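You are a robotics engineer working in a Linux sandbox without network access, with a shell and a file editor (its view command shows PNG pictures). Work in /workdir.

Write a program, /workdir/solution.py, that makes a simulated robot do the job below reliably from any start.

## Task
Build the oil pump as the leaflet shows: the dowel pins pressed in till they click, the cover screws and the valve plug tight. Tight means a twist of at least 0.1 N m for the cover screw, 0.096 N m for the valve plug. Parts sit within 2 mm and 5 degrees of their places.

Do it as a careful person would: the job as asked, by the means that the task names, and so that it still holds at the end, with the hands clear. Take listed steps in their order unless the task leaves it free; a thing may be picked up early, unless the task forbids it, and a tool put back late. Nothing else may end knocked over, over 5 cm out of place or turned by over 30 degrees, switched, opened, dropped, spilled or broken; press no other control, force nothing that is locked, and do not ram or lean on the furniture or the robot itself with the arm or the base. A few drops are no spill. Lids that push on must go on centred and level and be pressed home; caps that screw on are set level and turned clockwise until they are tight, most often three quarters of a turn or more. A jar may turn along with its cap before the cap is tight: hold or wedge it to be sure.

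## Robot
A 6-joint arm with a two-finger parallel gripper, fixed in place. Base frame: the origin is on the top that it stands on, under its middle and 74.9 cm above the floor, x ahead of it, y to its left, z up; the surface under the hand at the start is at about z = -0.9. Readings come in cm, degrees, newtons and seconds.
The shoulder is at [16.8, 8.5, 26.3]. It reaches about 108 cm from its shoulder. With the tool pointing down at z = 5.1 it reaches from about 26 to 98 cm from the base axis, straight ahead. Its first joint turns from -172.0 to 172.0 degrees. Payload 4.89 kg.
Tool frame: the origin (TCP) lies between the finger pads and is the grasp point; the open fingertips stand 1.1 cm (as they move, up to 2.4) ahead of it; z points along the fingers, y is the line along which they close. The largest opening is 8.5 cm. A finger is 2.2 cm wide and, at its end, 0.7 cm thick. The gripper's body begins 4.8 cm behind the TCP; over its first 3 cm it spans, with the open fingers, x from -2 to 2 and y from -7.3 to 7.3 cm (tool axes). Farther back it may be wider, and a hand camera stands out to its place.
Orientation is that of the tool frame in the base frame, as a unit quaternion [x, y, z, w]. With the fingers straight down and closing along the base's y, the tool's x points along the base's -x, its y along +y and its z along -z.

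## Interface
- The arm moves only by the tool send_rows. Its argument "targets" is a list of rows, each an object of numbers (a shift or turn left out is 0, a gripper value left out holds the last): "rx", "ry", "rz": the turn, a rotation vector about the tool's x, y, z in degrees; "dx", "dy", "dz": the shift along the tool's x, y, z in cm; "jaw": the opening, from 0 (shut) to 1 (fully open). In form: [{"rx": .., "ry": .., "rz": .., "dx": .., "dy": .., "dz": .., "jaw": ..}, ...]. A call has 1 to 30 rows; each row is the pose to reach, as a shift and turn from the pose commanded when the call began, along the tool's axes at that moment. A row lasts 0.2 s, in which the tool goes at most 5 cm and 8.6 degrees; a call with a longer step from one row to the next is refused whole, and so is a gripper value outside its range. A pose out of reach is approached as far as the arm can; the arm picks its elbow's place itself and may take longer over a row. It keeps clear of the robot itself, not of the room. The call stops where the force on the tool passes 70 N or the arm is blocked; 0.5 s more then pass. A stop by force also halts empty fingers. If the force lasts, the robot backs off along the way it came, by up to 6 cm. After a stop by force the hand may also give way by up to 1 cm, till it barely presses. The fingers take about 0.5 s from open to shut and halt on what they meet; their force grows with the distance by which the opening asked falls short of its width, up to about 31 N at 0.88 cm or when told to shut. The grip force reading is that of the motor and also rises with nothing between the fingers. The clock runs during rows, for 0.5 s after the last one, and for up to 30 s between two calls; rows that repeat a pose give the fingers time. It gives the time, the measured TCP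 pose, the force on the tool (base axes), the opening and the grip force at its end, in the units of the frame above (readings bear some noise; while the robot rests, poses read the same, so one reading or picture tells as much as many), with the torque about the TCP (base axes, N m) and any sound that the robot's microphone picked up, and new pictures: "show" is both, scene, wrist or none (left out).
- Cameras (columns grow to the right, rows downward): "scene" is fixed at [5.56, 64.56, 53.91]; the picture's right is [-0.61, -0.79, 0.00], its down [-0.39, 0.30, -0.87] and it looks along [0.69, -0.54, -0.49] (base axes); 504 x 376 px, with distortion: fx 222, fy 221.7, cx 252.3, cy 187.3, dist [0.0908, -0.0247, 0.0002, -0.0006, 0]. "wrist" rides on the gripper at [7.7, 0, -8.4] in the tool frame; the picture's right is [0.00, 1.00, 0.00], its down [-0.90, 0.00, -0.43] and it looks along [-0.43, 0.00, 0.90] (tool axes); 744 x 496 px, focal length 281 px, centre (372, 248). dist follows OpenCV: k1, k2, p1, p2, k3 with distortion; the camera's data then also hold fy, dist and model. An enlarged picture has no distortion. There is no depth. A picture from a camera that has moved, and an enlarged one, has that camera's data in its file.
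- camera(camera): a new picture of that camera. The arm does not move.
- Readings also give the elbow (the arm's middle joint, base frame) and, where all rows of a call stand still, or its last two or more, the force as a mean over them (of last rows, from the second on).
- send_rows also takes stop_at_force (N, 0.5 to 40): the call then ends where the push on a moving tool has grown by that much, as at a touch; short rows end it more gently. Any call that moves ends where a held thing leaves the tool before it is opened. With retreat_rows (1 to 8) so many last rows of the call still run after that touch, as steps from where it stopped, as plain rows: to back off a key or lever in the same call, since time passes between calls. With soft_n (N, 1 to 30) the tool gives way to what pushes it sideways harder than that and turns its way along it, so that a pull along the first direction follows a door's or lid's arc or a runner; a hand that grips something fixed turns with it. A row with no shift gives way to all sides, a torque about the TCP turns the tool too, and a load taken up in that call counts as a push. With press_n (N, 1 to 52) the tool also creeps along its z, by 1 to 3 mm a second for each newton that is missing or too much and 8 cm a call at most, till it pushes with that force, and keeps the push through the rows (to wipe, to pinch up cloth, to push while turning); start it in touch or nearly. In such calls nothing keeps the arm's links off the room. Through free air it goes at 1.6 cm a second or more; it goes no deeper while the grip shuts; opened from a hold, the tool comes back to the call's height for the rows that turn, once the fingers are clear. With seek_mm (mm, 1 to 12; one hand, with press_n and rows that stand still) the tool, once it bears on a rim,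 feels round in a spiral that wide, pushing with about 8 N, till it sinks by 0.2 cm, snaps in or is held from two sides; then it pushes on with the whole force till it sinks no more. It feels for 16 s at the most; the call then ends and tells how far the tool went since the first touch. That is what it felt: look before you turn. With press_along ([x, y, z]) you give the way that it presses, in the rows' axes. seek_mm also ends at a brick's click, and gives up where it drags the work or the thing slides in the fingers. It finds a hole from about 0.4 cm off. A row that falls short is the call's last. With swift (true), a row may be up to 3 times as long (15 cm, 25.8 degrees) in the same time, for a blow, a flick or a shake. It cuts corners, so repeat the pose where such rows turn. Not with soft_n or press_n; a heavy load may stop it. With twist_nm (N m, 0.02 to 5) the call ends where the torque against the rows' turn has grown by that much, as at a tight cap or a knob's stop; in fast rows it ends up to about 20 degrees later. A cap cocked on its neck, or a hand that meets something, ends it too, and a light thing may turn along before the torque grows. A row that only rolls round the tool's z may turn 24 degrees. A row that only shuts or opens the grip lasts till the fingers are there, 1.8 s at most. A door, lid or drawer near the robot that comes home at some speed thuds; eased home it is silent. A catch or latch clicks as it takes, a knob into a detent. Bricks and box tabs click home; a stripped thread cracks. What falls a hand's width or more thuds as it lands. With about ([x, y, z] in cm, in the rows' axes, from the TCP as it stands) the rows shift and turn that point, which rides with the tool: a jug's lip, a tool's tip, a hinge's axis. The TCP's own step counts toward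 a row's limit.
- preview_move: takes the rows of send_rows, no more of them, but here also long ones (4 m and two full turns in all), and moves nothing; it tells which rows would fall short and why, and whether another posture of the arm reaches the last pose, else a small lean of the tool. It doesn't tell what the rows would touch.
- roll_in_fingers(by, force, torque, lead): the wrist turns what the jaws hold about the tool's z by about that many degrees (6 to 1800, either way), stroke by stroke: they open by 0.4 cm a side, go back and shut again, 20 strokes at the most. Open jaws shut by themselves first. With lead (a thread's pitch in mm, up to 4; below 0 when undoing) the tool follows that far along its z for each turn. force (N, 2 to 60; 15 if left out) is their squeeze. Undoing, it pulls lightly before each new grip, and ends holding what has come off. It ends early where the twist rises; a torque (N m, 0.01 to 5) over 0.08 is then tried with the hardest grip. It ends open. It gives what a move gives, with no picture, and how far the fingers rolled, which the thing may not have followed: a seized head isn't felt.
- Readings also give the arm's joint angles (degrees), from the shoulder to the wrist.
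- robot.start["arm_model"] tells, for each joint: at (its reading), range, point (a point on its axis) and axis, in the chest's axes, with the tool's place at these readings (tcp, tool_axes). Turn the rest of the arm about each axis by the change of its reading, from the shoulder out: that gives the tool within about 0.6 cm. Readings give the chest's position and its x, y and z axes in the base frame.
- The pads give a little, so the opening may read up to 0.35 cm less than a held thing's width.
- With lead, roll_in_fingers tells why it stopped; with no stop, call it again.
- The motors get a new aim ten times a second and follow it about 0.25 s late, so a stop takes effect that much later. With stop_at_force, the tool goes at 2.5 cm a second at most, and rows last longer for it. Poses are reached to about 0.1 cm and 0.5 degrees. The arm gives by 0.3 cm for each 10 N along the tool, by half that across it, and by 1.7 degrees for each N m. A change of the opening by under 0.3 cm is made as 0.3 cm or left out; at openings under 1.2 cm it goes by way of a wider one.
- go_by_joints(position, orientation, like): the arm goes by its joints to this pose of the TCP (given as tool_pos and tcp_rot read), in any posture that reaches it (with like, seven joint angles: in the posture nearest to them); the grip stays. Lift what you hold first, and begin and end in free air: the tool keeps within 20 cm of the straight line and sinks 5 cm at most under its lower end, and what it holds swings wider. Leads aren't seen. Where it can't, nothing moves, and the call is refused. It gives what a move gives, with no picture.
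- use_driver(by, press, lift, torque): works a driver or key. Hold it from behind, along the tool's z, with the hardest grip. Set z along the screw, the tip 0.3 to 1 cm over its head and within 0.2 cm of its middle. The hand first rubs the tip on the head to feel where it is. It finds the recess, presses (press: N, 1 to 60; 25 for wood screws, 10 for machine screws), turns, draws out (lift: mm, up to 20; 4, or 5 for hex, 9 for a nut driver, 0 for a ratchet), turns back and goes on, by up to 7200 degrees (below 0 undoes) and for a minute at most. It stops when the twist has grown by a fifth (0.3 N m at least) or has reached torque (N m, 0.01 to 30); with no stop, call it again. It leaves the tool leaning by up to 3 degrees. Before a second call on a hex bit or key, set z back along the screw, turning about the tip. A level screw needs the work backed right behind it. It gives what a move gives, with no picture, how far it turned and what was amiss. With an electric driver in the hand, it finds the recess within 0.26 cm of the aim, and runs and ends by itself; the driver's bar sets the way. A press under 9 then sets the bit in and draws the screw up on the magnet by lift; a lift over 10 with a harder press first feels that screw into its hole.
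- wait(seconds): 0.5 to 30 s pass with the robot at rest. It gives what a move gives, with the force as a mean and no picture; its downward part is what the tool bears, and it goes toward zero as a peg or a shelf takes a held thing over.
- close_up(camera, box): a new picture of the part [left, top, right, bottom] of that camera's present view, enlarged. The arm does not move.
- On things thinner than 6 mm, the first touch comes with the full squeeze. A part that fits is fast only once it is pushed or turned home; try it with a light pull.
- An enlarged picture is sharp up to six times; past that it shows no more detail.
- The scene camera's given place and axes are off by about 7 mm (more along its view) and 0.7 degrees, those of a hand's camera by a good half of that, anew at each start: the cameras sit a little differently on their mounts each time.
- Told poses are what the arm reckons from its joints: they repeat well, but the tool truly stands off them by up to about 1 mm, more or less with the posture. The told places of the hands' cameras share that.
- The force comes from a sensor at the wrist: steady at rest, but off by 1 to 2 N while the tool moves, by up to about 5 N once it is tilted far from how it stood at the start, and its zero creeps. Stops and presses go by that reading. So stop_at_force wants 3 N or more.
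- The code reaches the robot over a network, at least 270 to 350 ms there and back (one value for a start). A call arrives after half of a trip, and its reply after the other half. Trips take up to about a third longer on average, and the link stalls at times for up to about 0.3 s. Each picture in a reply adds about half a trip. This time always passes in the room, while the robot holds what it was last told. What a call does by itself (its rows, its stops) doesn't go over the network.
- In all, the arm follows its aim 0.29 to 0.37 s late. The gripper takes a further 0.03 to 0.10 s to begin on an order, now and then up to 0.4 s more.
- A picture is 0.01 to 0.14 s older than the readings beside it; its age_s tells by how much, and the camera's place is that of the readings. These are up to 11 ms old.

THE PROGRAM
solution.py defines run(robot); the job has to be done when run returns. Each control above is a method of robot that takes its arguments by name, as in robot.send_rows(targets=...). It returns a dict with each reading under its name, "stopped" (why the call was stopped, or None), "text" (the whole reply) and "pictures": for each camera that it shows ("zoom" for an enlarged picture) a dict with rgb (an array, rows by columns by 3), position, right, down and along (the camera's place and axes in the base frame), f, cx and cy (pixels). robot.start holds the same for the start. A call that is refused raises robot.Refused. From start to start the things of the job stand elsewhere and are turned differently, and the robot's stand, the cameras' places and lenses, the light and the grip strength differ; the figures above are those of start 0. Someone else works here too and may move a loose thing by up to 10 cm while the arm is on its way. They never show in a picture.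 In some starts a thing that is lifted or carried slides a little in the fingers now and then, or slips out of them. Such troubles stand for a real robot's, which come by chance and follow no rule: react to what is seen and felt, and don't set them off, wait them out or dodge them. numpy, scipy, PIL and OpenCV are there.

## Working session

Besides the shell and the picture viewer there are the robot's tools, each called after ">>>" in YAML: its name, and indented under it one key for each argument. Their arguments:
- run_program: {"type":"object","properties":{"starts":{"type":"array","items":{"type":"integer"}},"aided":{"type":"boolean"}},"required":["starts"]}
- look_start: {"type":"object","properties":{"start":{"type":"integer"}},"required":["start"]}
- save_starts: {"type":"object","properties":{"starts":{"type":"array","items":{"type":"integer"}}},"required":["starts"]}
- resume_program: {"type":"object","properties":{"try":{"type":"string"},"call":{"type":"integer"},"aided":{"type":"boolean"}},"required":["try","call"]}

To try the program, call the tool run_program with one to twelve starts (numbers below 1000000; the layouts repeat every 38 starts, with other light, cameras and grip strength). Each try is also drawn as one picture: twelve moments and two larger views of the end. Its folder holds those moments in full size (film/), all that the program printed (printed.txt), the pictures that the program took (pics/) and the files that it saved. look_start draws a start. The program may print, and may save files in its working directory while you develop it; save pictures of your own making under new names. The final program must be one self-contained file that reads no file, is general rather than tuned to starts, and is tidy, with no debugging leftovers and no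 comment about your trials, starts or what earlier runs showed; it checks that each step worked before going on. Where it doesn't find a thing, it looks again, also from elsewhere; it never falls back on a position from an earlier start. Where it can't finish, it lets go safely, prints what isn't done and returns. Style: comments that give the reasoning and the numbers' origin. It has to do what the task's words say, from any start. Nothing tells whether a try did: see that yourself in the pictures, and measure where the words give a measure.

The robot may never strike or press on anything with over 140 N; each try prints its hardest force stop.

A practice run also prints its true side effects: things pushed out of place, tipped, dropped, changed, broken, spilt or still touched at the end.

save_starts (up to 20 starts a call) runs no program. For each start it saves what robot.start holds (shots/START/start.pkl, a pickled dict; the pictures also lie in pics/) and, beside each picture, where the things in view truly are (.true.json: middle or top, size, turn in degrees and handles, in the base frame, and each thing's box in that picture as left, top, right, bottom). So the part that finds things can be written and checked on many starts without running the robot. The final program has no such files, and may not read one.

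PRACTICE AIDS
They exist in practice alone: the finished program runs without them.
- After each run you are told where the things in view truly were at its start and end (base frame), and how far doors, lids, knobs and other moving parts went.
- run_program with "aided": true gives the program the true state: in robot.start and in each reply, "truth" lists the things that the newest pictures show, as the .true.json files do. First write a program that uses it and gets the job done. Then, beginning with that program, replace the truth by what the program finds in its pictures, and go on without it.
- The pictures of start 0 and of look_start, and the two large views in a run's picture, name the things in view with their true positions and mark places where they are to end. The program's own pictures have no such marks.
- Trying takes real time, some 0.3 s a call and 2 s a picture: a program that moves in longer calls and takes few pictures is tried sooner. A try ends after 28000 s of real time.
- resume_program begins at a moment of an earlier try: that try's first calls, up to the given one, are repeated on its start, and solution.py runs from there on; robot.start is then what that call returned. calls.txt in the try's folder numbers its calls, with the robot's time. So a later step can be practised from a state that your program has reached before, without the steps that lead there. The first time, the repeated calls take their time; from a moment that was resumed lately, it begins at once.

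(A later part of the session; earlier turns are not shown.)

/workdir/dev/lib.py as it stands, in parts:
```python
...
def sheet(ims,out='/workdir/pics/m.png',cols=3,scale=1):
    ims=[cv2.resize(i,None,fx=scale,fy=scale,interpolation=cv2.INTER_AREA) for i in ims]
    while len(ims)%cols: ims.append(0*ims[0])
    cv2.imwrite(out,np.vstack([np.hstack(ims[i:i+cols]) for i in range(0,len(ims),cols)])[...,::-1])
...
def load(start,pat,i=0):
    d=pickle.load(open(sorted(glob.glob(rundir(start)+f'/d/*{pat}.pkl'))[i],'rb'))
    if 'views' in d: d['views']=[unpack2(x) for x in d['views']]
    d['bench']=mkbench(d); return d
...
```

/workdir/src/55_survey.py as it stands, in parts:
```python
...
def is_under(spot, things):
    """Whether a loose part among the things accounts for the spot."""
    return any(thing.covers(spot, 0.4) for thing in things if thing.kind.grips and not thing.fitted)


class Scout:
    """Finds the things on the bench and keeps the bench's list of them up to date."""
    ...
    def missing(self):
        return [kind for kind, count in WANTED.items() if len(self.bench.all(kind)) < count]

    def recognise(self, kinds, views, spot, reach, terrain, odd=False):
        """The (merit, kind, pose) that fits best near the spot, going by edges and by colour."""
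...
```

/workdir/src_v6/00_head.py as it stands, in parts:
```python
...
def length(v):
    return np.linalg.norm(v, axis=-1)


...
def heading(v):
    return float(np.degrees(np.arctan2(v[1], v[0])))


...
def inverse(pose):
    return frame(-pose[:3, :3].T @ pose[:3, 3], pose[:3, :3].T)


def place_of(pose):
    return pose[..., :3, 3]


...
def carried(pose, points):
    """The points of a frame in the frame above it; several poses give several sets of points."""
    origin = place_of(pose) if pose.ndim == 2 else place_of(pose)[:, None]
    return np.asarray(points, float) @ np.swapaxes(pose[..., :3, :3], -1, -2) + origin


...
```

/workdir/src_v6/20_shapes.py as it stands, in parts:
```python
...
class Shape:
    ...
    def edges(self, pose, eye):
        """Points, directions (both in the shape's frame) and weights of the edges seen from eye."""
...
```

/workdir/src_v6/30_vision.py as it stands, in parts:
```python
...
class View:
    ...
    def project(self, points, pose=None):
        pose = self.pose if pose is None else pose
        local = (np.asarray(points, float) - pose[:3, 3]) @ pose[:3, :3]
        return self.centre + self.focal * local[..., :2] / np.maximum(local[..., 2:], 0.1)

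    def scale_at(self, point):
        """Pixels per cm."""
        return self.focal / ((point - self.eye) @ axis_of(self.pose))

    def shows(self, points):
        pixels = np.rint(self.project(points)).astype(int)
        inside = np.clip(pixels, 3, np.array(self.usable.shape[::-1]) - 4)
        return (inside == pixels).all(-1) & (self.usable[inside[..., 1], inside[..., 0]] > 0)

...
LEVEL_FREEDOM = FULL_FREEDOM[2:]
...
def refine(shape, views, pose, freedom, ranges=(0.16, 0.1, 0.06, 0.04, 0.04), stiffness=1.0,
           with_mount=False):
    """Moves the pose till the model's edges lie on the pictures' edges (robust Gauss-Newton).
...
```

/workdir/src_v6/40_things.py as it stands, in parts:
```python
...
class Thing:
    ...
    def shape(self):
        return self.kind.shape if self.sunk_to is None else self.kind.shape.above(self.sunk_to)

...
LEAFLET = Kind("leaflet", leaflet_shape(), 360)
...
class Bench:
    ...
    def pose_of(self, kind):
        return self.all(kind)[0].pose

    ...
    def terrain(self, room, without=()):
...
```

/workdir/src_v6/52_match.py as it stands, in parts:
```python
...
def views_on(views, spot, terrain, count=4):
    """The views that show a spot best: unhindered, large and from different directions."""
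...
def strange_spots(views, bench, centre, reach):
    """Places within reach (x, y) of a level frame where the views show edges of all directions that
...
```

```bash
cd /workdir && cat src/40_things.py; cat exp/dbg.py exp/dbg2.py
```

```text
# ------------------------------------------------------------------------------------------------
# The things of the job
# ------------------------------------------------------------------------------------------------

# The pump's frame: the origin is the pocket's middle on the top face, x points to the valve tower.
SCREW_HOLES = [polar(3.8, angle) for angle in (90, 215, 325)]
DOWEL_HOLES = [polar(3.6, angle) for angle in (25, 155)]
SHAFT = np.array([0.282, 0.0, 0.0])
VALVE_MOUTH = np.array([8.077, 0.0, 0.787])
DUCT_CORNERS = (4.8, 2.0), (6.4, 2.0), (6.9, -2.2), (4.9, -3.0)  # where it meets body and tower
PUMP_HEIGHT, PLATE_TOP, COVER_THICKNESS = 6.02, -5.22, 0.63
STAND_HEIGHT, STAND_DEPTH, DRIVER_TIP = 4.2, 3.31, 4.75
LEAFLET_LEAN = 28.0


@dataclass(frozen=True)
class Grip:
    """A stretch of a part's axis by which it can be held, and its width there."""
    width: float
    low: float
    high: float
    flats: tuple = ()  # headings in the part's frame along which the jaws may close; none if round
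    by_ends: bool = False  # end to end instead: low and high then span the end faces


@dataclass(eq=False)
class Kind:
    name: str
    shape: Shape
    period: float = 0.0    # of its symmetry about its own z; 0 if it is round
    flips: bool = False    # whether its two ends are alike
    grips: tuple = ()      # the best first
    tilts: tuple = (0,)    # of its axis when it rests on something flat
    odd_tilts: tuple = ()  # the same when it leans on something or has fallen
    tints: tuple = (-9, 9)  # the range of log(blue / red) in its colour, against the bench's


@dataclass(eq=False)
class Thing:
    kind: Kind
    pose: np.ndarray
    fitted: bool = False
    tried: tuple = ()  # tool poses of the grasps made on it where it now is
    sunk_to: float = None  # the height in its own frame below which it is hidden in a hole

    @property
    def shape(self):
        return self.kind.shape if self.sunk_to is None else self.kind.shape.above(self.sunk_to)

    def corners(self):
        return carried(self.pose, self.kind.shape.corners)

    def covers(self, spot, margin):
        outline = cv2.convexHull(np.float32(self.corners()[:, :2]))
        return cv2.pointPolygonTest(outline, spot[:2].tolist(), True) > -margin

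    def solids(self):
        return [carried(self.pose, solid) for solid in self.kind.shape.solids]


def flange_outline():
    """The pump's face and the cover: straight sides between round bosses at the holes."""
    points = np.vstack([circle(0.95, hole) for hole in SCREW_HOLES + DOWEL_HOLES] + [circle(3.51)])
    return points[ConvexHull(points).vertices]


def outer_lobes(widened=0.0):
    """The outer rotor's bore: a circle into which five round lobes stand."""
    off = np.radians(wrap(np.arange(0, 360, 3), 72))
    square = (0.926 - widened) ** 2 - (2.221 * np.sin(off)) ** 2
    to_lobe = np.where(square > 0, 2.221 * np.cos(off) - np.sqrt(np.abs(square)), np.inf)
    return circle(1, count=120) * np.minimum(1.914 + widened, to_lobe)[:, None]


def inner_lobes():
    """The inner rotor's four lobes, as the first terms of a Fourier series."""
    angles = np.linspace(0, 2 * np.pi, 96, endpoint=False)
    radii = 1.204 - 0.289 * np.cos(4 * angles) + 0.052 * np.cos(8 * angles)
    return circle(1, count=96) * radii[:, None]


def bevelled(outline, bottom, top, bevel):
    return [(bottom, outline), (top - bevel, outline), (top, inset(outline, bevel))]


def with_pump_holes(shape):
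    shape.hole((0, 0), 0, 2.533, 0.11).hole(VALVE_MOUTH, VALVE_MOUTH[2], 0.74, 0.144)
    for hole in SCREW_HOLES:
        shape.hole(hole, 0, 0.307, 0.11)
    for hole in DOWEL_HOLES:
        shape.hole(hole, 0, 0.418, 0.11)
    return shape


def pump_face_shape():
    """The sharp edges at the pump's top, on which the camera is calibrated."""
    shape = Shape(0.08).loft([(-0.075, flange_outline()), (0, inset(flange_outline(), 0.075))])
    return with_pump_holes(shape.turned([(0.687, 1.4), (0.787, 1.3)], centre=VALVE_MOUTH))


def pump_shape():
    plate = rectangle(18.97, 12.5, (2.285, 0.25))
    shape = Shape(0.2).loft(bevelled(plate, -PUMP_HEIGHT, PLATE_TOP, 0.145), cornered=True)
    for bolt in itertools.product((-6.11, 10.68), (-4.9, 5.4)):
        shape.turned([(PLATE_TOP, 0.8), (-5.1, 0.8)], centre=bolt)
        shape.turned([(-5.1, 0.55), (-4.65, 0.55)], centre=bolt)
    shape.loft(bevelled(flange_outline(), PLATE_TOP, 0, 0.075))
    tower = [(PLATE_TOP, 1.7), (-4.4, 1.4), (0.687, 1.4), (0.787, 1.3)]
    shape.turned(tower, [1, 0, 1, 1], VALVE_MOUTH)
    for duct in rectangle(3.6, 2.2, (5.2, 0)), rectangle(1.8, 1.5, (5.3, -1.7)):
        shape.loft([(PLATE_TOP, duct), (-2.2, duct)], [0, 0.3])
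    return with_pump_holes(shape)


def cover_shape():
    """The origin is on the underside, under the knob that takes the shaft's end."""
    shape = Shape(0.15).loft(bevelled(flange_outline() - SHAFT[:2], 0, COVER_THICKNESS, 0.08))
    shape.turned([(COVER_THICKNESS, 1.39), (2.65, 1.39), (2.85, 1.19)])
    for holes, radius in (SCREW_HOLES, 0.35), (DOWEL_HOLES, 0.45):
        for hole in holes:
            shape.hole(hole - SHAFT, COVER_THICKNESS, radius, 0.08)
    return shape


def driver_shape():
    """The origin is near the handle's collar, and the tip points down."""
    section = circle(1, count=48)  # the handle's section is a rounded square, a little oblong
    section = section / (np.abs(section) ** 2.73).sum(1)[:, None] ** (1 / 2.73) * (1.029, 0.971)
    profile = [(-0.45, 1.19), (-0.2, 1.34), (0.1, 1.34), (0.635, 1.243), (1.3, 1.49), (2.1, 1.625),
               (3.0, 1.652), (3.85, 1.646), (4.25, 1.477), (4.48, 1.12), (4.63, 0.6)]
    colour_changes = [z in (0.635, 3.85) for z, _ in profile]
    shape = Shape(0.12).loft([(z, radius * section) for z, radius in profile], colour_changes)
    return shape.turned([(-4.75, 0.1), (-4.2, 0.3), (-0.45, 0.3)], [0, 0, 0])


def leaflet_shape():
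    """An A3 sheet that leans back; the origin is the middle of its lower edge."""
    return Shape(1.0).loft([(z, rectangle(42, 0.3, (0, z * np.tan(np.radians(LEAFLET_LEAN)))))
                            for z in np.linspace(0, 26.5, 19)], [1] + 17 * [0] + [1])


def block_shape(size_x, size_y, height, holes):
    shape = Shape(0.2).loft(bevelled(rectangle(size_x, size_y), 0, height, 0.08), cornered=True)
    for x, y, radius in holes:
        shape.hole((x, y), height, radius, 0.07)
    return shape


PUMP_FACE = pump_face_shape()
TOWER_TOP = PUMP_FACE.above(0.5)
PUMP = Kind("pump body", pump_shape(), 360)
LEAFLET = Kind("leaflet", leaflet_shape(), 360)
TUB = Kind("grease tub", Shape(1.0).turned([(0, 9), (13, 9)]))
STAND = Kind("screwdriver stand", block_shape(9, 9, STAND_HEIGHT, [(0, 0, 0.37)]), 90)
ROTOR_BLOCK = Kind("rotor block", block_shape(16, 10, 2.88, [(4, 0, 0.637)]), 360)
SCREW_BLOCK = Kind("screw block", block_shape(20, 10, 1.7, [
    (-7.5, 2.5, 0.424), (-2.5, 2.5, 0.424), (2.5, 2.5, 0.73), (7.5, 2.5, 0.626),
    (-7.5, -2.5, 0.3), (-2.5, -2.5, 0.3), (2.5, -2.5, 0.3), (7.5, -2.5, 0.765)]), 360)

STEEL, BRASS, BLUE = (-0.15, 0.55), (-9, -0.2), (0.8, 9)
OUTER_ROTOR = Kind(
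    "outer rotor",
    Shape(0.15).turned([(-1.174, 2.4), (-1.074, 2.5), (1.074, 2.5), (1.174, 2.4)])
    .loft([(1.094, outer_lobes()), (1.174, outer_lobes(0.08))], hollow=True),
    72, True, (Grip(5.0, -1.07, 1.07),), (0,), (12, 24, 36, 90))
INNER_ROTOR = Kind(
    "inner rotor",
    Shape(0.1).turned([(-2.8, 0.452), (-2.6, 0.6), (-1.17, 0.6)], [1, 0, 1])
    .turned([(1.17, 0.6), (2.6, 0.6), (2.8, 0.452)], [1, 0, 1])
    .loft([(-1.17, inset(inner_lobes(), 0.1))] + bevelled(inner_lobes(), -1.07, 1.17, 0.1)),
    90, True, (Grip(1.2, 1.3, 2.6), Grip(5.6, -0.45, 0.45, by_ends=True)),
    (0, 90), (30, 46, 60, 74), STEEL)
DOWEL = Kind(
    "dowel pin",
    Shape(0.07).turned([(-1.11, 0.277), (-0.91, 0.385), (0.91, 0.385), (1.11, 0.277)],
                       [1, 0, 0, 1]),
    0, True, (Grip(0.77, -0.91, 0.91), Grip(2.22, -0.27, 0.27, by_ends=True)),
    (90,), (0, 35, 50, 63, 76), STEEL)
COVER = Kind("cover", cover_shape(), 360, False, (Grip(2.8, 0.9, 2.65),), (0,), (8, 16, 24))
SCREW = Kind(
    "cover screw",
    Shape(0.07).turned([(-1.1, 0.18), (-1.0, 0.28), (0.69, 0.28)], [0.5, 0, 0])
    .turned([(0.69, 0.536), (0.973, 0.536), (1.1, 0.435)], [1, 0, 0.5]).drawn(circle(0.3), 1.1),
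    0, False, (Grip(1.06, 0.69, 0.97), Grip(0.56, -1.0, 0.6), Grip(2.2, -0.18, 0.18, by_ends=True)),
    (80,), (0, 35, 51, 66, 94, 108, 124, 140, 180), BRASS)
PLUNGER = Kind(
    "relief plunger",
    Shape(0.07).turned([(-1.0, 0.58), (-0.856, 0.7), (-0.47, 0.7), (0.47, 0.7), (0.856, 0.7),
                        (1.0, 0.58)], [1, 0.3, 1, 1, 0.3, 1]),
    0, True, (Grip(1.4, -0.85, 0.85), Grip(2.0, -0.55, 0.55, by_ends=True)),
    (0, 90), (25, 45, 68), STEEL)
SPRING = Kind(
    "relief spring",
    Shape(0.07).turned([(-1.05, 0.54), (-0.99, 0.59), (0.99, 0.59), (1.05, 0.54)], [0, 0, 0, 0])
    .drawn(circle(0.41), 1.05),
    0, True, (Grip(1.18, -1.0, 1.0), Grip(2.1, -0.55, 0.55, by_ends=True)),
    (0, 90), (25, 45, 68), BLUE)
PLUG = Kind(
    "valve plug",
    Shape(0.09).turned([(-1.03, 0.68), (-0.93, 0.78), (-0.278, 0.78)], [1, 0, 0])
    .turned([(-0.278, 1.15), (-0.05, 1.15)])
    .loft(bevelled(circle(1.1, count=6), -0.05, 1.03, 0.06), cornered=True),
    60, False, (Grip(1.9, 0.05, 0.97, tuple(range(30, 360, 60))),
                Grip(2.1, 0.05, 0.97),  # off its flats, the jaws turn it as they close
                Grip(1.56, -0.93, -0.4), Grip(2.06, -0.65, 0.65, by_ends=True)),
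    (0, 93), (25, 50, 72, 120, 180), BRASS)
DRIVER = Kind(
    "screwdriver", driver_shape(),
    180, False, (Grip(3.2, 2.4, 3.2, (90, 270)), Grip(3.4, 2.0, 3.6)),
    (88,), (35, 50, 64, 76, 100, 115))

WANTED = {OUTER_ROTOR: 1, INNER_ROTOR: 1, DOWEL: 2, COVER: 1, SCREW: 3, PLUNGER: 1, SPRING: 1,
          PLUG: 1, DRIVER: 1}


class Bench:
    """What has been found on the bench."""

    # The plate that the arm stands on, raised on its pedestal.
    ARM_BASE = np.c_[rectangle(38, 25, (-1, 0)), np.full(4, 10.5)]

    def __init__(self):
        self.clear()

    def clear(self):
        self.floor = 0.0    # the arm stands on the bench, so its top is within 1 cm of this
        self.unseen = 28.0  # the height up to which things may stand that have not been found yet
        self.things = []

    def all(self, *kinds):
        return [thing for thing in self.things if thing.kind in kinds]

    def loose(self, kind):
        return [thing for thing in self.all(kind) if not thing.fitted]

    def nearest(self, kind, pose):
        return min(self.all(kind), key=lambda thing: apart(thing.pose, pose))

    def add(self, kind, pose):
        self.things.append(Thing(kind, pose))
        return self.things[-1]

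    def forget(self, *things):
        self.things = [thing for thing in self.things if thing not in things]

    def pose_of(self, kind):
        return self.all(kind)[0].pose

    @property
    def pump(self):
        return self.pose_of(PUMP)

    def is_bare_face(self, kind, pose):
        """The pump's face, with the cover's outline and holes, looks like a cover sunk in it."""
        return kind is COVER and apart(pose, self.pump @ frame(SHAFT - COVER_THICKNESS * UP)) < 0.3

    def terrain(self, room, without=()):
        solids = [self.ARM_BASE]
        for thing in self.things:
            if thing.kind is LEAFLET:  # it is light and known less well, and its easel is behind it
                around = np.c_[rectangle(3, 7, (0, 2)), np.full(4, 1.0)]
                solids += [carried(thing.pose, np.vstack(solid[:, None] + around))
                           for solid in LEAFLET.shape.solids]
            elif thing not in without:
                solids += thing.solids()
        if room == TRAVEL_ROOM:  # anywhere but within the 26 cm that the shoulder sweeps
            solids += [np.array([SHOULDER * X + polar(radius, azimuth + side, self.unseen)
                                 for radius in (26, 130) for side in (0, 20)])
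                       for azimuth in range(0, 360, 20)]
        return Terrain(self.floor, solids, room)



import pickle,time,os
np.set_printoptions(precision=2,suppress=True,linewidth=170,legacy='1.25')
LOG=open('log.txt','a'); G={}
def log(*a):
    arm=G.get('arm'); print(f"[{G.get('n',0)} {arm.reply['time'] if arm else 0:.0f}]",*a,file=LOG,flush=True)
def rel(p):
    try: q=inverse(G['bench'].pump)@p
    except Exception: q=p
    return f"{place_of(q)} t{angle_between(axis_of(q),UP):.1f} h{heading(axis_of(q)):.0f} y{heading(q[:3,0]):.1f}"
def pack(v): return dict(rgb=cv2.imencode('.jpg',np.uint8(v.rgb.clip(0,255)),[1,96,cv2.IMWRITE_JPEG_SAMPLING_FACTOR,cv2.IMWRITE_JPEG_SAMPLING_FACTOR_444])[1],told=v.told,focal=v.focal,centre=v.centre,usable=cv2.imencode('.png',v.usable)[1],mount=np.linalg.inv(v.told)@v.pose)
def state():
    b=G['bench']; return dict(things=[(t.kind.name,t.pose,t.fitted) for t in b.things],floor=b.floor,unseen=b.unseen,mount=G['rover'].mount,tint=G['scout'].bench_tint,n=G.get('n',0))
def dump(name,**d):
    os.makedirs('d',exist_ok=True)
    pickle.dump(state()|{k:([pack(x) for x in v] if isinstance(v,list) and v and isinstance(v[0],View) else v) for k,v in d.items()},open(f"d/{G.get('n',0):04d}_{name}.pkl",'wb'))
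def wrapm(cls,name):
    def deco(f):
        old=getattr(cls,name); setattr(cls,name,lambda s,*a,**k:f(old,s,*a,**k))
    return deco
class Counted:
    def __init__(s,r): s.r=r; s.start=r.start; s.Refused=r.Refused
    def __getattr__(s,n):
        def f(**k):
            G['n']=G.get('n',0)+1; return getattr(s.r,n)(**k)
        return f
@wrapm(Arm,'__init__')
def _(old,s,robot): old(s,Counted(robot)); G['arm']=s
@wrapm(Scout,'__init__')
def _(old,s,rover): old(s,rover); G.update(scout=s,rover=rover,bench=rover.bench)
@wrapm(Scout,'calibrate')
def _(old,s):
    p=s.bench.pump; old(s); log('calibrated',place_of(s.bench.pump),'first',rel(p),place_of(s.rover.mount),turn_vector(s.rover.mount),np.array([agreement(PUMP_FACE,[v],s.bench.pump) for v in G['views']]))
@wrapm(Rover,'views_of')
def _(old,s,*a,**k): G['views']=old(s,*a,**k); return G['views']
@wrapm(Scout,'sort_out')
def _(old,s,views,centre,reach):
    log('sort_out',reach,[k.name for k in s.missing()]); dump('sort',views=views,centre=centre,reach=reach); old(s,views,centre,reach); log('  still missing',[k.name for k in s.missing()]); dump('sorted')
@wrapm(Scout,'recognise')
def _(old,s,*a,**k): r=old(s,*a,**k); G.setdefault('rec',[]).append(r); return r
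@wrapm(Scout,'examine')
def _(old,s,spot,size):
    G['rec']=[]; st=state(); r=old(s,spot,size); dump('examine',views=G['views'],spot=spot,before=st)
    log(' examine',carried(inverse(s.bench.pump),spot).round(1),[(round(m,2),k.name) for m,k,p in G['rec']],rel(r.pose) if r else 'NOTHING'); return r
def _pm(s,**k):
    G['n']=G.get('n',0)+1
    try: r=s.r.preview_move(**k)
    except s.Refused as e: log('   preview refused',str(e)[:150]); raise
    if 'would fall short' in r['text']:
        t=k['targets'][-1]; T=G['arm'].aim@frame([t[c] for c in('dx','dy','dz')],turn([t[c] for c in('rx','ry','rz')])[:3,:3])
        log('   preview',len(k['targets']),joints_for(G['arm'].aim).round(0),joints_for(T).round(0),r['text'][:230].replace('\n',' '))
    return r
Counted.preview_move=_pm
@wrapm(Arm,'follow')
def _(old,s,poses,*a,**k):
    r=old(s,poses,*a,**k)
    if r=='out of reach': log('   SHORT',joints_for(poses[-1]).round(0),apart(s.pose,poses[-1]),s.reply['text'][:250].replace('\n',' '))
    return r

def rd(): r=G['arm'].reply; return f"F{r['ft_force']} Tz{r['wrist_torque'][2]} o{r['opening']} {r.get('heard') or ''}"
@wrapm(Builder,'persist')
def _(old,s,name,step):
    def st():
        log('STEP',name)
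        if s.bench.things: dump('step',step=name)
        try: return step()
        except MISHAPS as e: log("SETBACK",str(e)[:110],"" if isinstance(e,Setback) else "CRASH"+__import__("traceback").format_exc()[-900:]); raise
    return old(s,name,st)
@wrapm(Scout,'locate')
def _(old,s,th):
    p=th.pose; G['rec']=[]; st=state(); r=old(s,th); dump('locate',views=G['views'],kind=th.kind.name,prior=p,pose=th.pose)
    log(' locate',th.kind.name,r,f'{agreement(th.shape,G["views"],th.pose):.2f}',rel(th.pose),f'moved {apart(p,th.pose):.2f}'); return r
@wrapm(Handler,'grasp')
def _(old,s,T,h):
    g=inverse(h.inner)
    log(f' grasp w{h.width} open{h.opening:.1f} lean{angle_between(axis_of(g),-UP):.0f} tilt{angle_between(axis_of(T),-UP):.0f} cam{T[2,0]:.1f} tipmid',carried(g,(0,0,fingertip(h.width))))
    return old(s,T,h)
@wrapm(Handler,'draw_out')
def _(old,s,th,P):
    log(' stroke',rel(P[0]),place_of(P[-1]-P[0])@G['bench'].pump[:3,:3]); old(s,th,P)
@wrapm(Handler,'make_room')
def _(old,s,th): log(' stroke none: make_room'); old(s,th)
@wrapm(Handler,'offset_of')
def _(old,s,sh,p,view=None):
    v=view or s.rover.close_view(place_of(p),3*sh.size+2); r=old(s,sh,p,v)
    if not view: dump('hover',views=[v],prior=p)
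    log('   mark' if view else '   hover',r,f'{agreement(sh,[v],refine(sh,[v],p,SHIFT_FREEDOM,stiffness=40)):.2f}'); return r
_inf=in_fingers
def in_fingers(kind,v,tool,i0):
    dump('hand',views=[v],kind=kind.name,tool=tool,inner=i0); m,p=_inf(kind,v,tool,i0); q=inverse(tool)@p
    log('   in hand',place_of(q-i0),turn_vector(q@inverse(i0)).round(0),f'{m:.2f}',G['arm'].opening); return m,p
@wrapm(Handler,'line_up')
def _(old,s,seat): G['goal']=old(s,seat); return G['goal']
@wrapm(Handler,'press_on')
def _(old,s,th,f): log(' press_on',th.kind.name,f); old(s,th,f)
@wrapm(Handler,'insert')
def _(old,s,seat):
    G['ins']=1
    try: return old(s,seat)
    finally: G['ins']=0
@wrapm(Arm,'feel')
def _(old,s,pose,force,step=.15):
    r=old(s,pose,force,step)
    if r or (G.get('ins') and step<1): log('   feel',r,place_of(s.pose)-place_of(G['goal'] if G.get('ins') and step<1 else pose),rd())
    return r
@wrapm(Arm,'note')
def _(old,s,r):
    old(s,r)
    if 'arm' in G and (r.get('heard') or 'turned' in r or length(np.array(r['ft_force']))>15 or (r.get('stopped') and 'asked' not in r['stopped'])): log('   !',r.get('turned'),str(r['stopped'])[:90],[l for l in r['text'].split('\n') if 'turned' in r and not l.startswith(('time','tool_','tcp_','ft_','wrist_','opening','finger_','joint','elbow','chest'))],rel(s.pose),rd())
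@wrapm(Arm,'roll')
def _(old,s,a,*b,**k):
    r=old(s,a,*b,**k)
    if a>0: log('   roll',a,(r or '')[:40],rel(s.pose)[:20],rd())
    return r
@wrapm(Handler,'lay_down')
def _(old,s): th=s.rover.hold.thing; old(s); log(' laid',rel(th.pose))
_sf=seated_fit
def seated_fit(kind,shape,views,pose):
    m,p=_sf(kind,shape,views,pose); dump('seat',views=views,kind=kind.name,prior=pose,pose=p,lowest=shape._lowest); log(' seated',kind.name,f'{m:.2f}',rel(p)); return m,p
@wrapm(Builder,'steps')
def _(old,s):
    S=old(s)
    if os.path.exists('/workdir/resume.txt') and s.arm.reply['time']>1:
        a=open('/workdir/resume.txt').read().split('\n'); d=pickle.load(open(a[0].strip(),'rb')); K={k.name:k for k in list(globals().values()) if isinstance(k,Kind)}
        for n,p,f in d['things']: s.bench.add(K[n],p).fitted=f
        s.bench.floor=d['floor']; s.bench.unseen=d['unseen']; s.rover.mount=d['mount']; s.scout.bench_tint=d['tint']; s.scout.driver_yaw=heading(s.bench.pose_of(DRIVER)[:3,0]); G['n']=d['n']
        S=S[[n for n,_ in S].index(d['step']):]
        if a[1:] and a[1].strip(): env=globals()|dict(S=S,s=s); exec('\n'.join(a[1:]),env); S=env['S']
    return S
@wrapm(Rover,'__init__')
def _(old,s,arm,bench):
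    if 'wrist' not in arm.robot.start.get('pictures',{}): arm.robot.start=dict(arm.robot.start,pictures=arm.robot.r.camera(camera='wrist')['pictures'])
    old(s,arm,bench)
_run=run
def run(robot):
    if 'tool_pos' not in robot.start: robot.start.update(robot.wait(seconds=.5))
    try: _run(robot)
    except Exception:
        import traceback; log('CRASH',traceback.format_exc()[-900:])
    import resource; log('END cpu',round(time.process_time()),'MB',resource.getrusage(0).ru_maxrss//1000)
```

```bash
cd /workdir && cat dev/v2.py; ls dev; cat dev/common.py 2>/dev/null | head -60; ls runs/058_start26973/d | grep sort
```

```text
exec(open('/workdir/dev/lib.py').read())
ims=[]
for run,pat in [a.split(':') for a in sys.argv[1:]]:
    d=load(run,pat)
    for v in d['views']: ims.append(cv2.resize((255*(v.rgb/255.)**.75).astype(np.uint8),(496,330),interpolation=cv2.INTER_AREA))
sheet(ims)
c2.py
d1.py
d2.py
e1.py
ed.py
final_candidate_1.py
g1.py
g2.py
g3.py
h1.py
h2.py
h3.py
h4.py
h5.py
h6.py
hand2.py
layouts.py
laytest.py
laytest2.py
lib.py
lint.py
m1.py
m10.py
m11.py
m12.py
m13.py
m2.py
m3.py
m4.py
m5.py
m6.py
m7.py
m8.py
m9.py
meas.py
mock.py
p1.py
p2.py
p3.py
p4.py
p5.py
q1.py
q2.py
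q3.py
s1.py
s2.py
s3.py
s4.py
s5.py
s6.py
s7.py
s8.py
s9.py
sum.sh
v1.py
v2.py
v3.py
x0.npy
0091_sort.pkl
0199_sorted.pkl
0279_sort.pkl
0288_sorted.pkl
0410_sort.pkl
0455_sorted.pkl
0470_sort.pkl
0515_sorted.pkl
0599_sort.pkl
0662_sorted.pkl
0677_sort.pkl
0686_sorted.pkl
0701_sort.pkl
0737_sorted.pkl
0752_sort.pkl
0806_sorted.pkl
0856_sort.pkl
0919_sorted.pkl
0967_sort.pkl
1030_sorted.pkl
1078_sort.pkl
1141_sorted.pkl
```

View /workdir/runs/058_start26973/film.png

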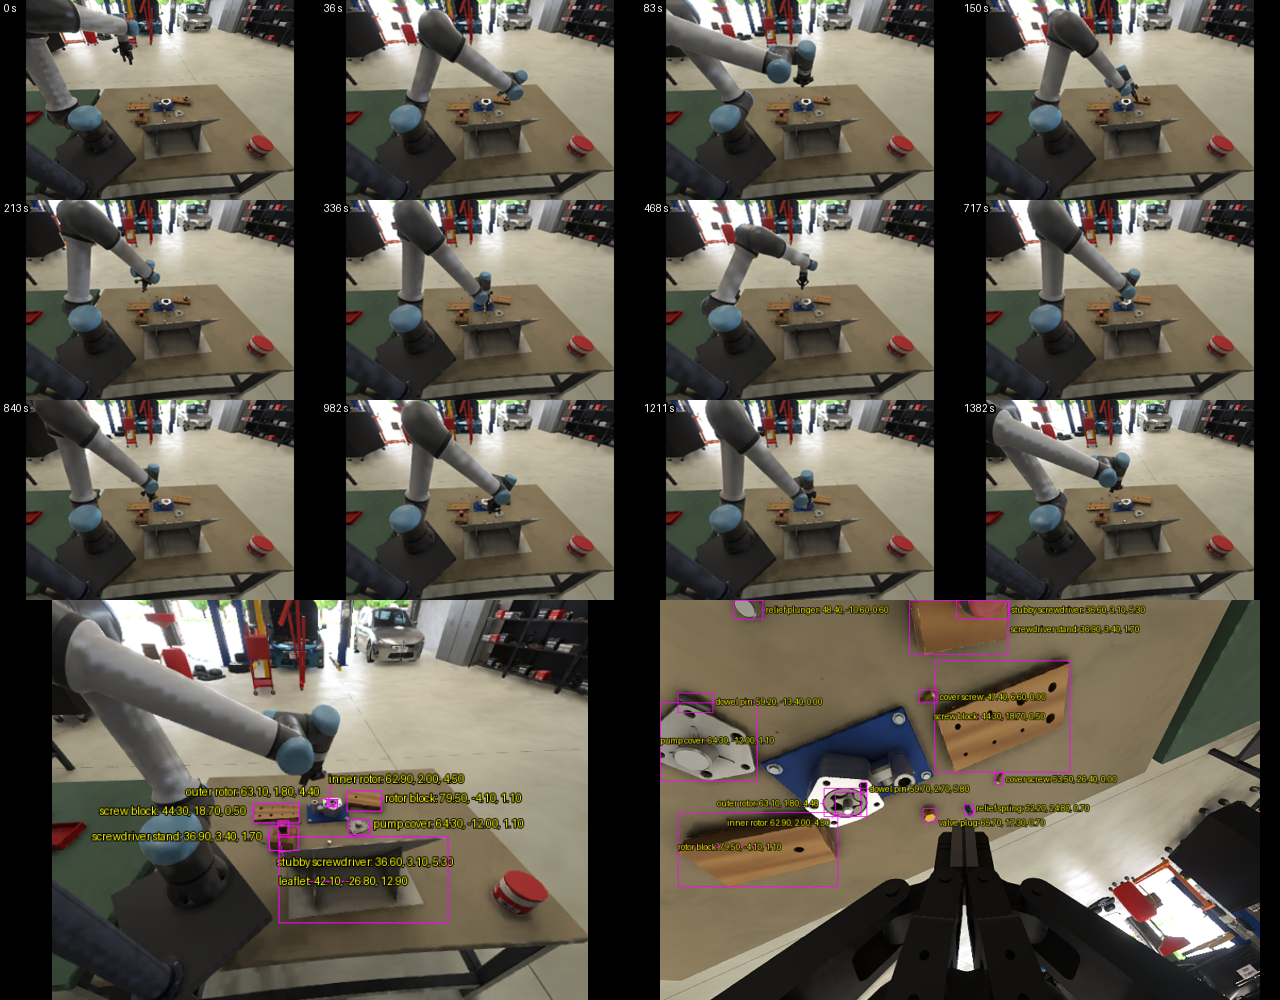

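```bash
cd /workdir && cat dev/lib.py; cat > dev/z1.py <<'E'
exec(open('/workdir/dev/lib.py').read())
P=np.array([59.2,-13.4,0.0])
ims=[]
for pat in '0410_sort','0599_sort','0856_sort':
    d=load('058_start26973',pat)
    for v in d['views']:
        if v.shows(P[None])[0]:
            u,w=v.project(P[None])[0]; s=int(4*v.scale_at(P))
            im=cv2.getRectSubPix(np.uint8(v.rgb.clip(0,255)),(3*s,2*s),(float(u),float(w)))
            ims.append(cv2.resize(im,(496,330),interpolation=cv2.INTER_CUBIC))
print(len(ims)); sheet(ims[:12])
E
python3 dev/z1.py
```

```text
import pickle,time,sys,glob,json,os
for f in sorted(glob.glob('/workdir/src/*.py')): exec(compile(open(f).read(),f,'exec'))
np.set_printoptions(precision=2,suppress=True,linewidth=170)
def draw(view,shape,pose,im=None,col=(255,0,0),r=14):
    im=(255*(view.rgb/255.)**.75).astype(np.uint8) if im is None else im
    for u in view.project(carried(pose,shape.edges(pose,view.eye)[0])):
        if abs(u).max()<4000: cv2.circle(im,(int(u[0]*16),int(u[1]*16)),r,col,-1,cv2.LINE_AA,4)
    return im
def sheet(ims,out='/workdir/pics/m.png',cols=3,scale=1):
    ims=[cv2.resize(i,None,fx=scale,fy=scale,interpolation=cv2.INTER_AREA) for i in ims]
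    while len(ims)%cols: ims.append(0*ims[0])
    cv2.imwrite(out,np.vstack([np.hstack(ims[i:i+cols]) for i in range(0,len(ims),cols)])[...,::-1])
def unpack(d,mount):
    T=d['told']; v=View(dict(rgb=d['rgb'],position=T[:3,3],right=T[:3,0],down=T[:3,1],along=T[:3,2],f=d['focal'],cx=d['centre'][0]+.5,cy=d['centre'][1]+.5),mount); v.usable=d['usable']; return v
def survey_data(start):
    d=pickle.load(open(sorted(glob.glob(f'/workdir/runs/*_start{start}/survey.pkl'))[-1],'rb'))
    for k in('wide','front','sharp'): d[k]=[unpack(x,d['mount']) for x in d[k]]
    return d
def rundir(start): return sorted(glob.glob(f'/workdir/runs/*_start{start}'))[-1] if not isinstance(start,str) else '/workdir/runs/'+start
def pic(f):
    p=json.load(open(f[:-4]+'.json')); p['rgb']=cv2.imread(f)[...,::-1]; return p
def pics(start,kind='zoom'): return sorted(glob.glob(rundir(start)+f'/pics/*_{kind}.png'),key=lambda f:int(os.path.basename(f).split('_')[0]))
def crop(v,shape,p,w,size=(460,340)):
    im=(255*(v.rgb/255.)**.75).astype(np.uint8); c=v.project(place_of(p)); s=size[0]/(w*v.scale_at(place_of(p)))
    M=np.array([[s,0,size[0]/2-s*c[0]],[0,s,size[1]/2-s*c[1]]]); im=cv2.warpAffine(im,M,size,flags=cv2.INTER_CUBIC)
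    if shape:
        for u in v.project(carried(p,shape.edges(p,v.eye)[0]))@M[:,:2].T+M[:,2]: cv2.circle(im,(int(u[0]*16),int(u[1]*16)),10,(255,0,0),-1,cv2.LINE_AA,4)
    return im
KINDS={k.name:k for k in list(globals().values()) if isinstance(k,Kind)}
def unpack2(d):
    return unpack(d|dict(rgb=cv2.imdecode(d['rgb'],1),usable=cv2.imdecode(d['usable'],0)),d['mount'])
def mkbench(d):
    b=Bench(); b.floor=d['floor']; b.unseen=d['unseen']
    for n,p,f in d['things']: b.add(KINDS[n],p).fitted=f
    return b
def load(start,pat,i=0):
    d=pickle.load(open(sorted(glob.glob(rundir(start)+f'/d/*{pat}.pkl'))[i],'rb'))
    if 'views' in d: d['views']=[unpack2(x) for x in d['views']]
    d['bench']=mkbench(d); return d
def hand_case(run,n):
    d=load(run,f'{int(n):04d}_hand'); v=d['views'][0]
    d['opening']=float([l for l in open(rundir(run)+'/log.txt') if l.startswith(f'[{int(n)} ') and 'in hand' in l][0].split()[-1])
    v.usable[:]=1
    for o,a,b in hand_parts(d['opening'])[:-2]: v.paint(v.usable,carried(d['tool'],prism(o,(a-.05,b+.05))),0)
    return d
17
```

View /workdir/pics/m.png

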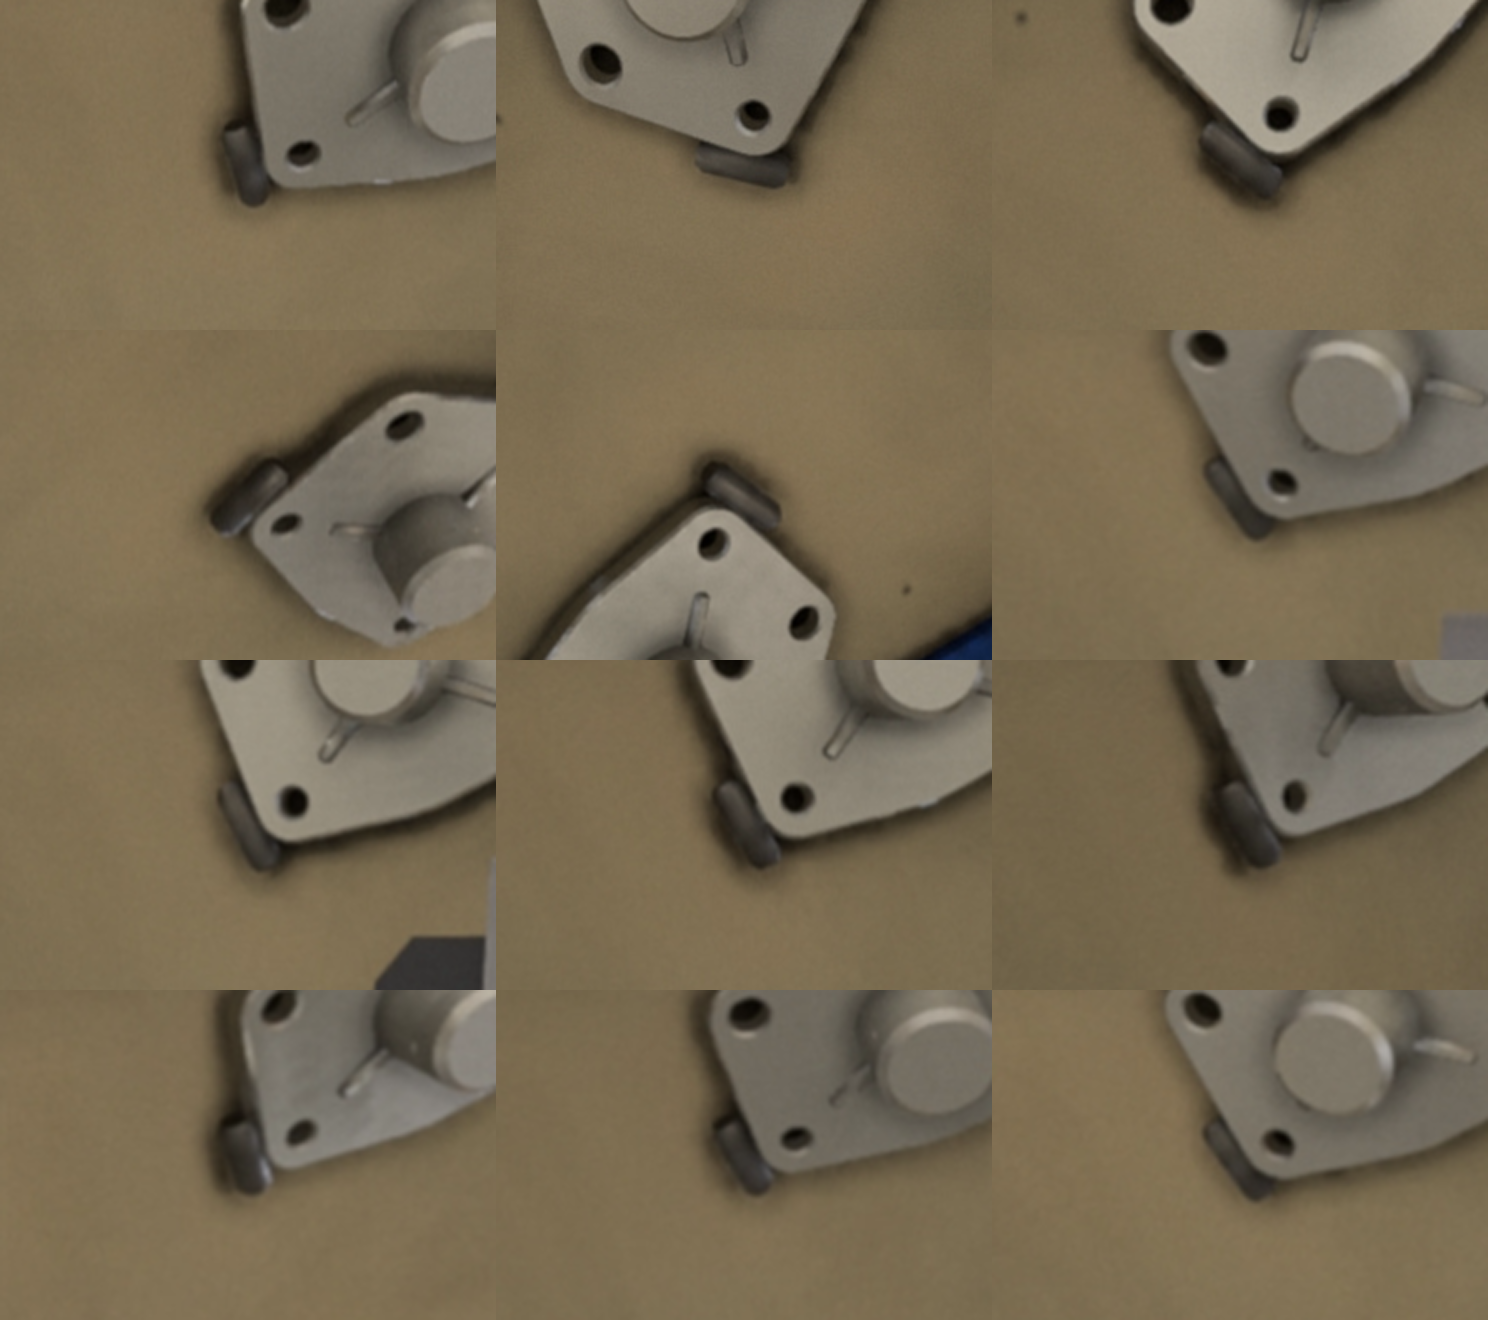

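```bash
cd /workdir && cat > dev/z2.py <<'E'
exec(open('/workdir/dev/lib.py').read())
P=np.array([59.2,-13.4,0.0])
class R: pass
for pat in '0410_sort','0470_sort','0599_sort','0856_sort','0967_sort':
    d=load('058_start26973',pat); b=d['bench']
    r=R(); r.bench=b; s=Scout(r); s.bench_tint=d['tint']
    sp=strange_spots(d['views'],b,d['centre'],d['reach'])
    near=[(i,p) for i,p in enumerate(sp) if length((p-P)[:2])<3]
    print(pat,len(sp),[(i,p,is_under(p,b.things)) for i,p in near])
    T=b.terrain(0)
    for i,p in near+[(-1,P+(0,0,.2))]:
        best=views_on(d['views'],p,T)
        m,k,pose=s.recognise(s.missing(),best,p,None,T)
        print('   ',i,len(best),m,place_of(pose),is_under(place_of(pose),b.things))
E
python3 dev/z2.py
```

```text
0410_sort 7 [(0, array([ 59.06, -14.33,   0.22]), False)]
    0 4 0.47281593721041026 [ 59.2  -13.37  -0.03] True
    -1 4 0.45952075598786574 [ 59.19 -13.37  -0.03] True
0470_sort 9 [(3, array([ 59.16, -12.55,   0.22]), False)]
    3 2 0.5004211916500029 [ 59.19 -13.42  -0.13] True
    -1 2 0.4951650743383314 [ 59.2  -13.4   -0.11] True
0599_sort 23 [(2, array([ 58.89, -14.16,   0.22]), False)]
    2 4 0.47211098518469125 [ 59.17 -13.39   0.05] True
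    -1 4 0.47201799390898136 [ 59.17 -13.39   0.06] True
0856_sort 28 [(2, array([ 58.82, -14.24,   0.22]), False)]
    2 4 0.49407660660594305 [ 59.21 -13.47  -0.16] True
    -1 4 0.49891995590282723 [ 59.21 -13.47  -0.16] True
0967_sort 24 [(3, array([ 58.85, -14.2 ,   0.22]), False)]
    3 4 0.45641592609378295 [ 59.16 -13.4    0.1 ] True
    -1 4 0.45591511789291905 [ 59.15 -13.4    0.09] True
```

```bash
cd /workdir && cat > dev/z3.py <<'E'
exec(open('/workdir/dev/lib.py').read())
for f in sorted(glob.glob('/workdir/runs/058_start26973/d/*_sort.pkl')):
    pat=os.path.basename(f)[:-4]
    d=load('058_start26973',pat); b=d['bench']; L=b.pose_of(LEAFLET)
    out=[]
    for v in d['views']:
        e=carried(L,LEAFLET.shape.edges(L,v.eye)[0]); n=v.shows(e).mean()
        if n>.3:
            p=refine(LEAFLET.shape,[v],L,LEVEL_FREEDOM[:3],(1,0.7,0.4,0.3))
            q=inverse(L)@p; out.append(f'{n:.1f} {place_of(q)[:2]} {heading(q[:3,0]):.1f}')
    print(pat,out)
E
python3 dev/z3.py; grep -n '!' runs/058_start26973/log.txt | cut -c1-200; for s in 1397 24358 56224; do echo == $s; grep -n -B7 -A3 SETBACK runs/058_start$s/log.txt | cut -c1-190; done
```

```text
0091_sort []
0279_sort []
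0410_sort []
0470_sort []
0599_sort []
0677_sort []
0701_sort []
0752_sort []
0856_sort ['0.3 [-1.01  0.15] 0.2']
0967_sort []
1078_sort []
29:[254 345]    ! None stopped in row 10: the held thing left the tool; the commanded pose is now the measured on [] [1.43 6.83 9.85] t179.6 h140 y-82.3 F[-0.5, -0.3, 0.8] Tz0.0 o0.0 
54:[374 528]    ! None None [] [3.23 1.55 2.72] t179.7 h81 y70.0 F[-2.2, 0.1, 9.6] Tz0.0 o0.81 snap
== 1397
20-[227 307]  locate outer rotor True 0.78 [-24.51 -12.29  -1.99] t0.3 h10 y-38.0 moved 0.04
21-[229 307]  grasp w5.0 open6.5 lean15 tilt15 cam0.3 tipmid [ 0.02 -0.03  0.21]
22-[234 322]    hover [ 0.02 -0.04  0.01] 0.85
23-[241 334]    in hand [-0.02  0.04 -0.02] [ 0. -0.  0.] 0.78 5.0
24-[241 334]    mark [-0.01  0.02 -0.01] 0.56
25-[243 340]    feel True [-0.1  -0.04  0.85] F[-3.1, -1.8, -2.2] Tz0.0 o5.0 
26-[254 353]  seated outer rotor 0.37 [-0.1   0.2   0.54] t5.7 h110 y-0.1
27:[254 353] SETBACK the outer rotor is not seen in its place 
28-[255 356] STEP the outer rotor
29-[264 364]  seated outer rotor 0.88 [-0.02  0.14  0.38] t12.1 h123 y0.9
30-[273 374]  locate outer rotor True 0.88 [-0.01  0.12  0.42] t12.2 h123 y0.9 moved 0.04
--
34-[286 397]    mark [ 0.01  0.07 -0.  ] 0.60
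35-[288 403]    feel False [-0.04  0.04  0.15] F[0.5, -0.3, -1.8] Tz-0.01 o5.0 
36-[299 416]  seated outer rotor 0.78 [ 0.02 -0.07 -1.28] t0.5 h-41 y-1.2
37-[299 416] STEP the inner rotor
38-[308 426]  locate inner rotor True 0.72 [-3.3  -5.7  -3.66] t44.5 h72 y73.1 moved 0.05
39-[310 426]  grasp w1.2 open1.8 lean30 tilt15 cam-0.2 tipmid [-0.66 -0.07  1.74]
40-[314 433]    hover [0. 0. 0.] 0.28
41:[314 433] SETBACK the inner rotor is no longer seen in its place 
42-[315 436] STEP the inner rotor
43-[324 446]  locate inner rotor True 0.67 [-3.28 -5.7  -3.66] t44.5 h72 y73.2 moved 0.02
44-[326 446]  grasp w1.2 open1.8 lean30 tilt15 cam0.2 tipmid [-0.66 -0.07  1.74]
--
58-[389 550]    hover [-0.02  0.01  0.04] 0.85
59-[398 563]    ! None None [] [3.27 1.46 2.72] t179.7 h-40 y-110.7 F[-0.9, 1.2, 9.5] Tz0.02 o0.76 snap
60-[410 577]  seated dowel pin 0.77 [3.28 1.56 0.11] t3.3 h-143 y-0.0
61-[410 577] STEP dowel pin 2
62-[419 587]  locate dowel pin True 0.85 [-6.01 16.48 -5.59] t89.5 h-36 y-35.7 moved 0.04
63-[421 587]  grasp w0.77 open1.7 lean52 tilt37 cam0.6 tipmid [-0.39  0.   -0.11]
64-[426 602]    hover [-0.01  0.09 -0.02] 0.96
65:[429 608] SETBACK the dowel pin cannot be seated as it is held 
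66-[431 610]    in hand [ 0.01 -0.04  0.04] [-0. -0.  1.] 0.89 0.8
67-[435 624]    feel True [0.01 0.05 0.5 ] F[1.1, 1.1, 0.0] Tz-0.12 o0.8 
68-[437 627]  laid [ 32.64 -18.28  -5.64] t89.8 h9 y58.9
== 24358
121-[646 1336]    mark [0.03 0.   0.07] 0.72
122-[648 1354]    ! 32.0 the twist has grown ['turned: 32.0', 'stopped: the twist has grown'] [-2.94 -2.12 10.51] t177.0 h139 y-60.2 F[-0.3, 1.0, 0.9] Tz0.03 o3.18 
123-[653 1362]    in hand [ 0.02  0.04 -0.  ] [ 0.  0. -0.] 0.72 3.18
124-[653 1362]    mark [0.   0.03 0.03] 0.59
125-[655 1423]    ! 482.0 None ['turned: 482.0'] [ 3.52 -1.72 11.47] t179.2 h165 y-111.6 F[-0.5, 0.3, -0.6] Tz0.01 o3.18 
126-[660 1433]    in hand [ 0.01  0.02 -0.01] [ 0.  0. -0.] 0.72 3.18
127-[660 1433]    mark [ 0.02  0.05 -0.01] 0.58
128:[669 1446] SETBACK the screwdriver cannot be seated as it is held 
129-[691 1472]    in hand [ 0.1  -0.05 -0.03] [-0.  0.  0.] 0.72 3.18
130-[695 1486]    feel True [-0.03 -0.01  0.48] F[0.1, 1.1, 0.4] Tz0.12 o3.18 
131-[697 1489]  laid [  9.45 -13.69  -3.95] t65.4 h-70 y112.6
== 56224
159-[877 1655]    in hand [-0.02 -0.02  0.01] [-0. -0. -5.] 0.77 3.16
160-[877 1655]    mark [0.01 0.05 0.1 ] 0.57
161-[879 1658]    in hand [-0.01  0.02  0.03] [-0.  0.  1.] 0.74 3.16
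162-[879 1658]    mark [0.   0.02 0.11] 0.58
163-[881 1718]    ! 663.0 None ['turned: 663.0'] [ 3.18 -2.56 12.28] t175.0 h77 y-101.2 F[0.4, 0.5, -1.1] Tz0.04 o3.16 
164-[884 1721]    in hand [ 0.08 -0.   -0.  ] [-0.  1. -1.] 0.75 3.16
165-[884 1721]    mark [0.   0.04 0.1 ] 0.58
166:[896 1738] SETBACK the screwdriver has slipped 
167-[924 1775]    in hand [ 0.18 -0.03  0.49] [-1.  2. -2.] 0.80 2.87
168-[930 1793]  laid [ 39.8  -18.14  -4.47] t66.5 h178 y20.4
169-[931 1795] STEP tightening the cover screws
```

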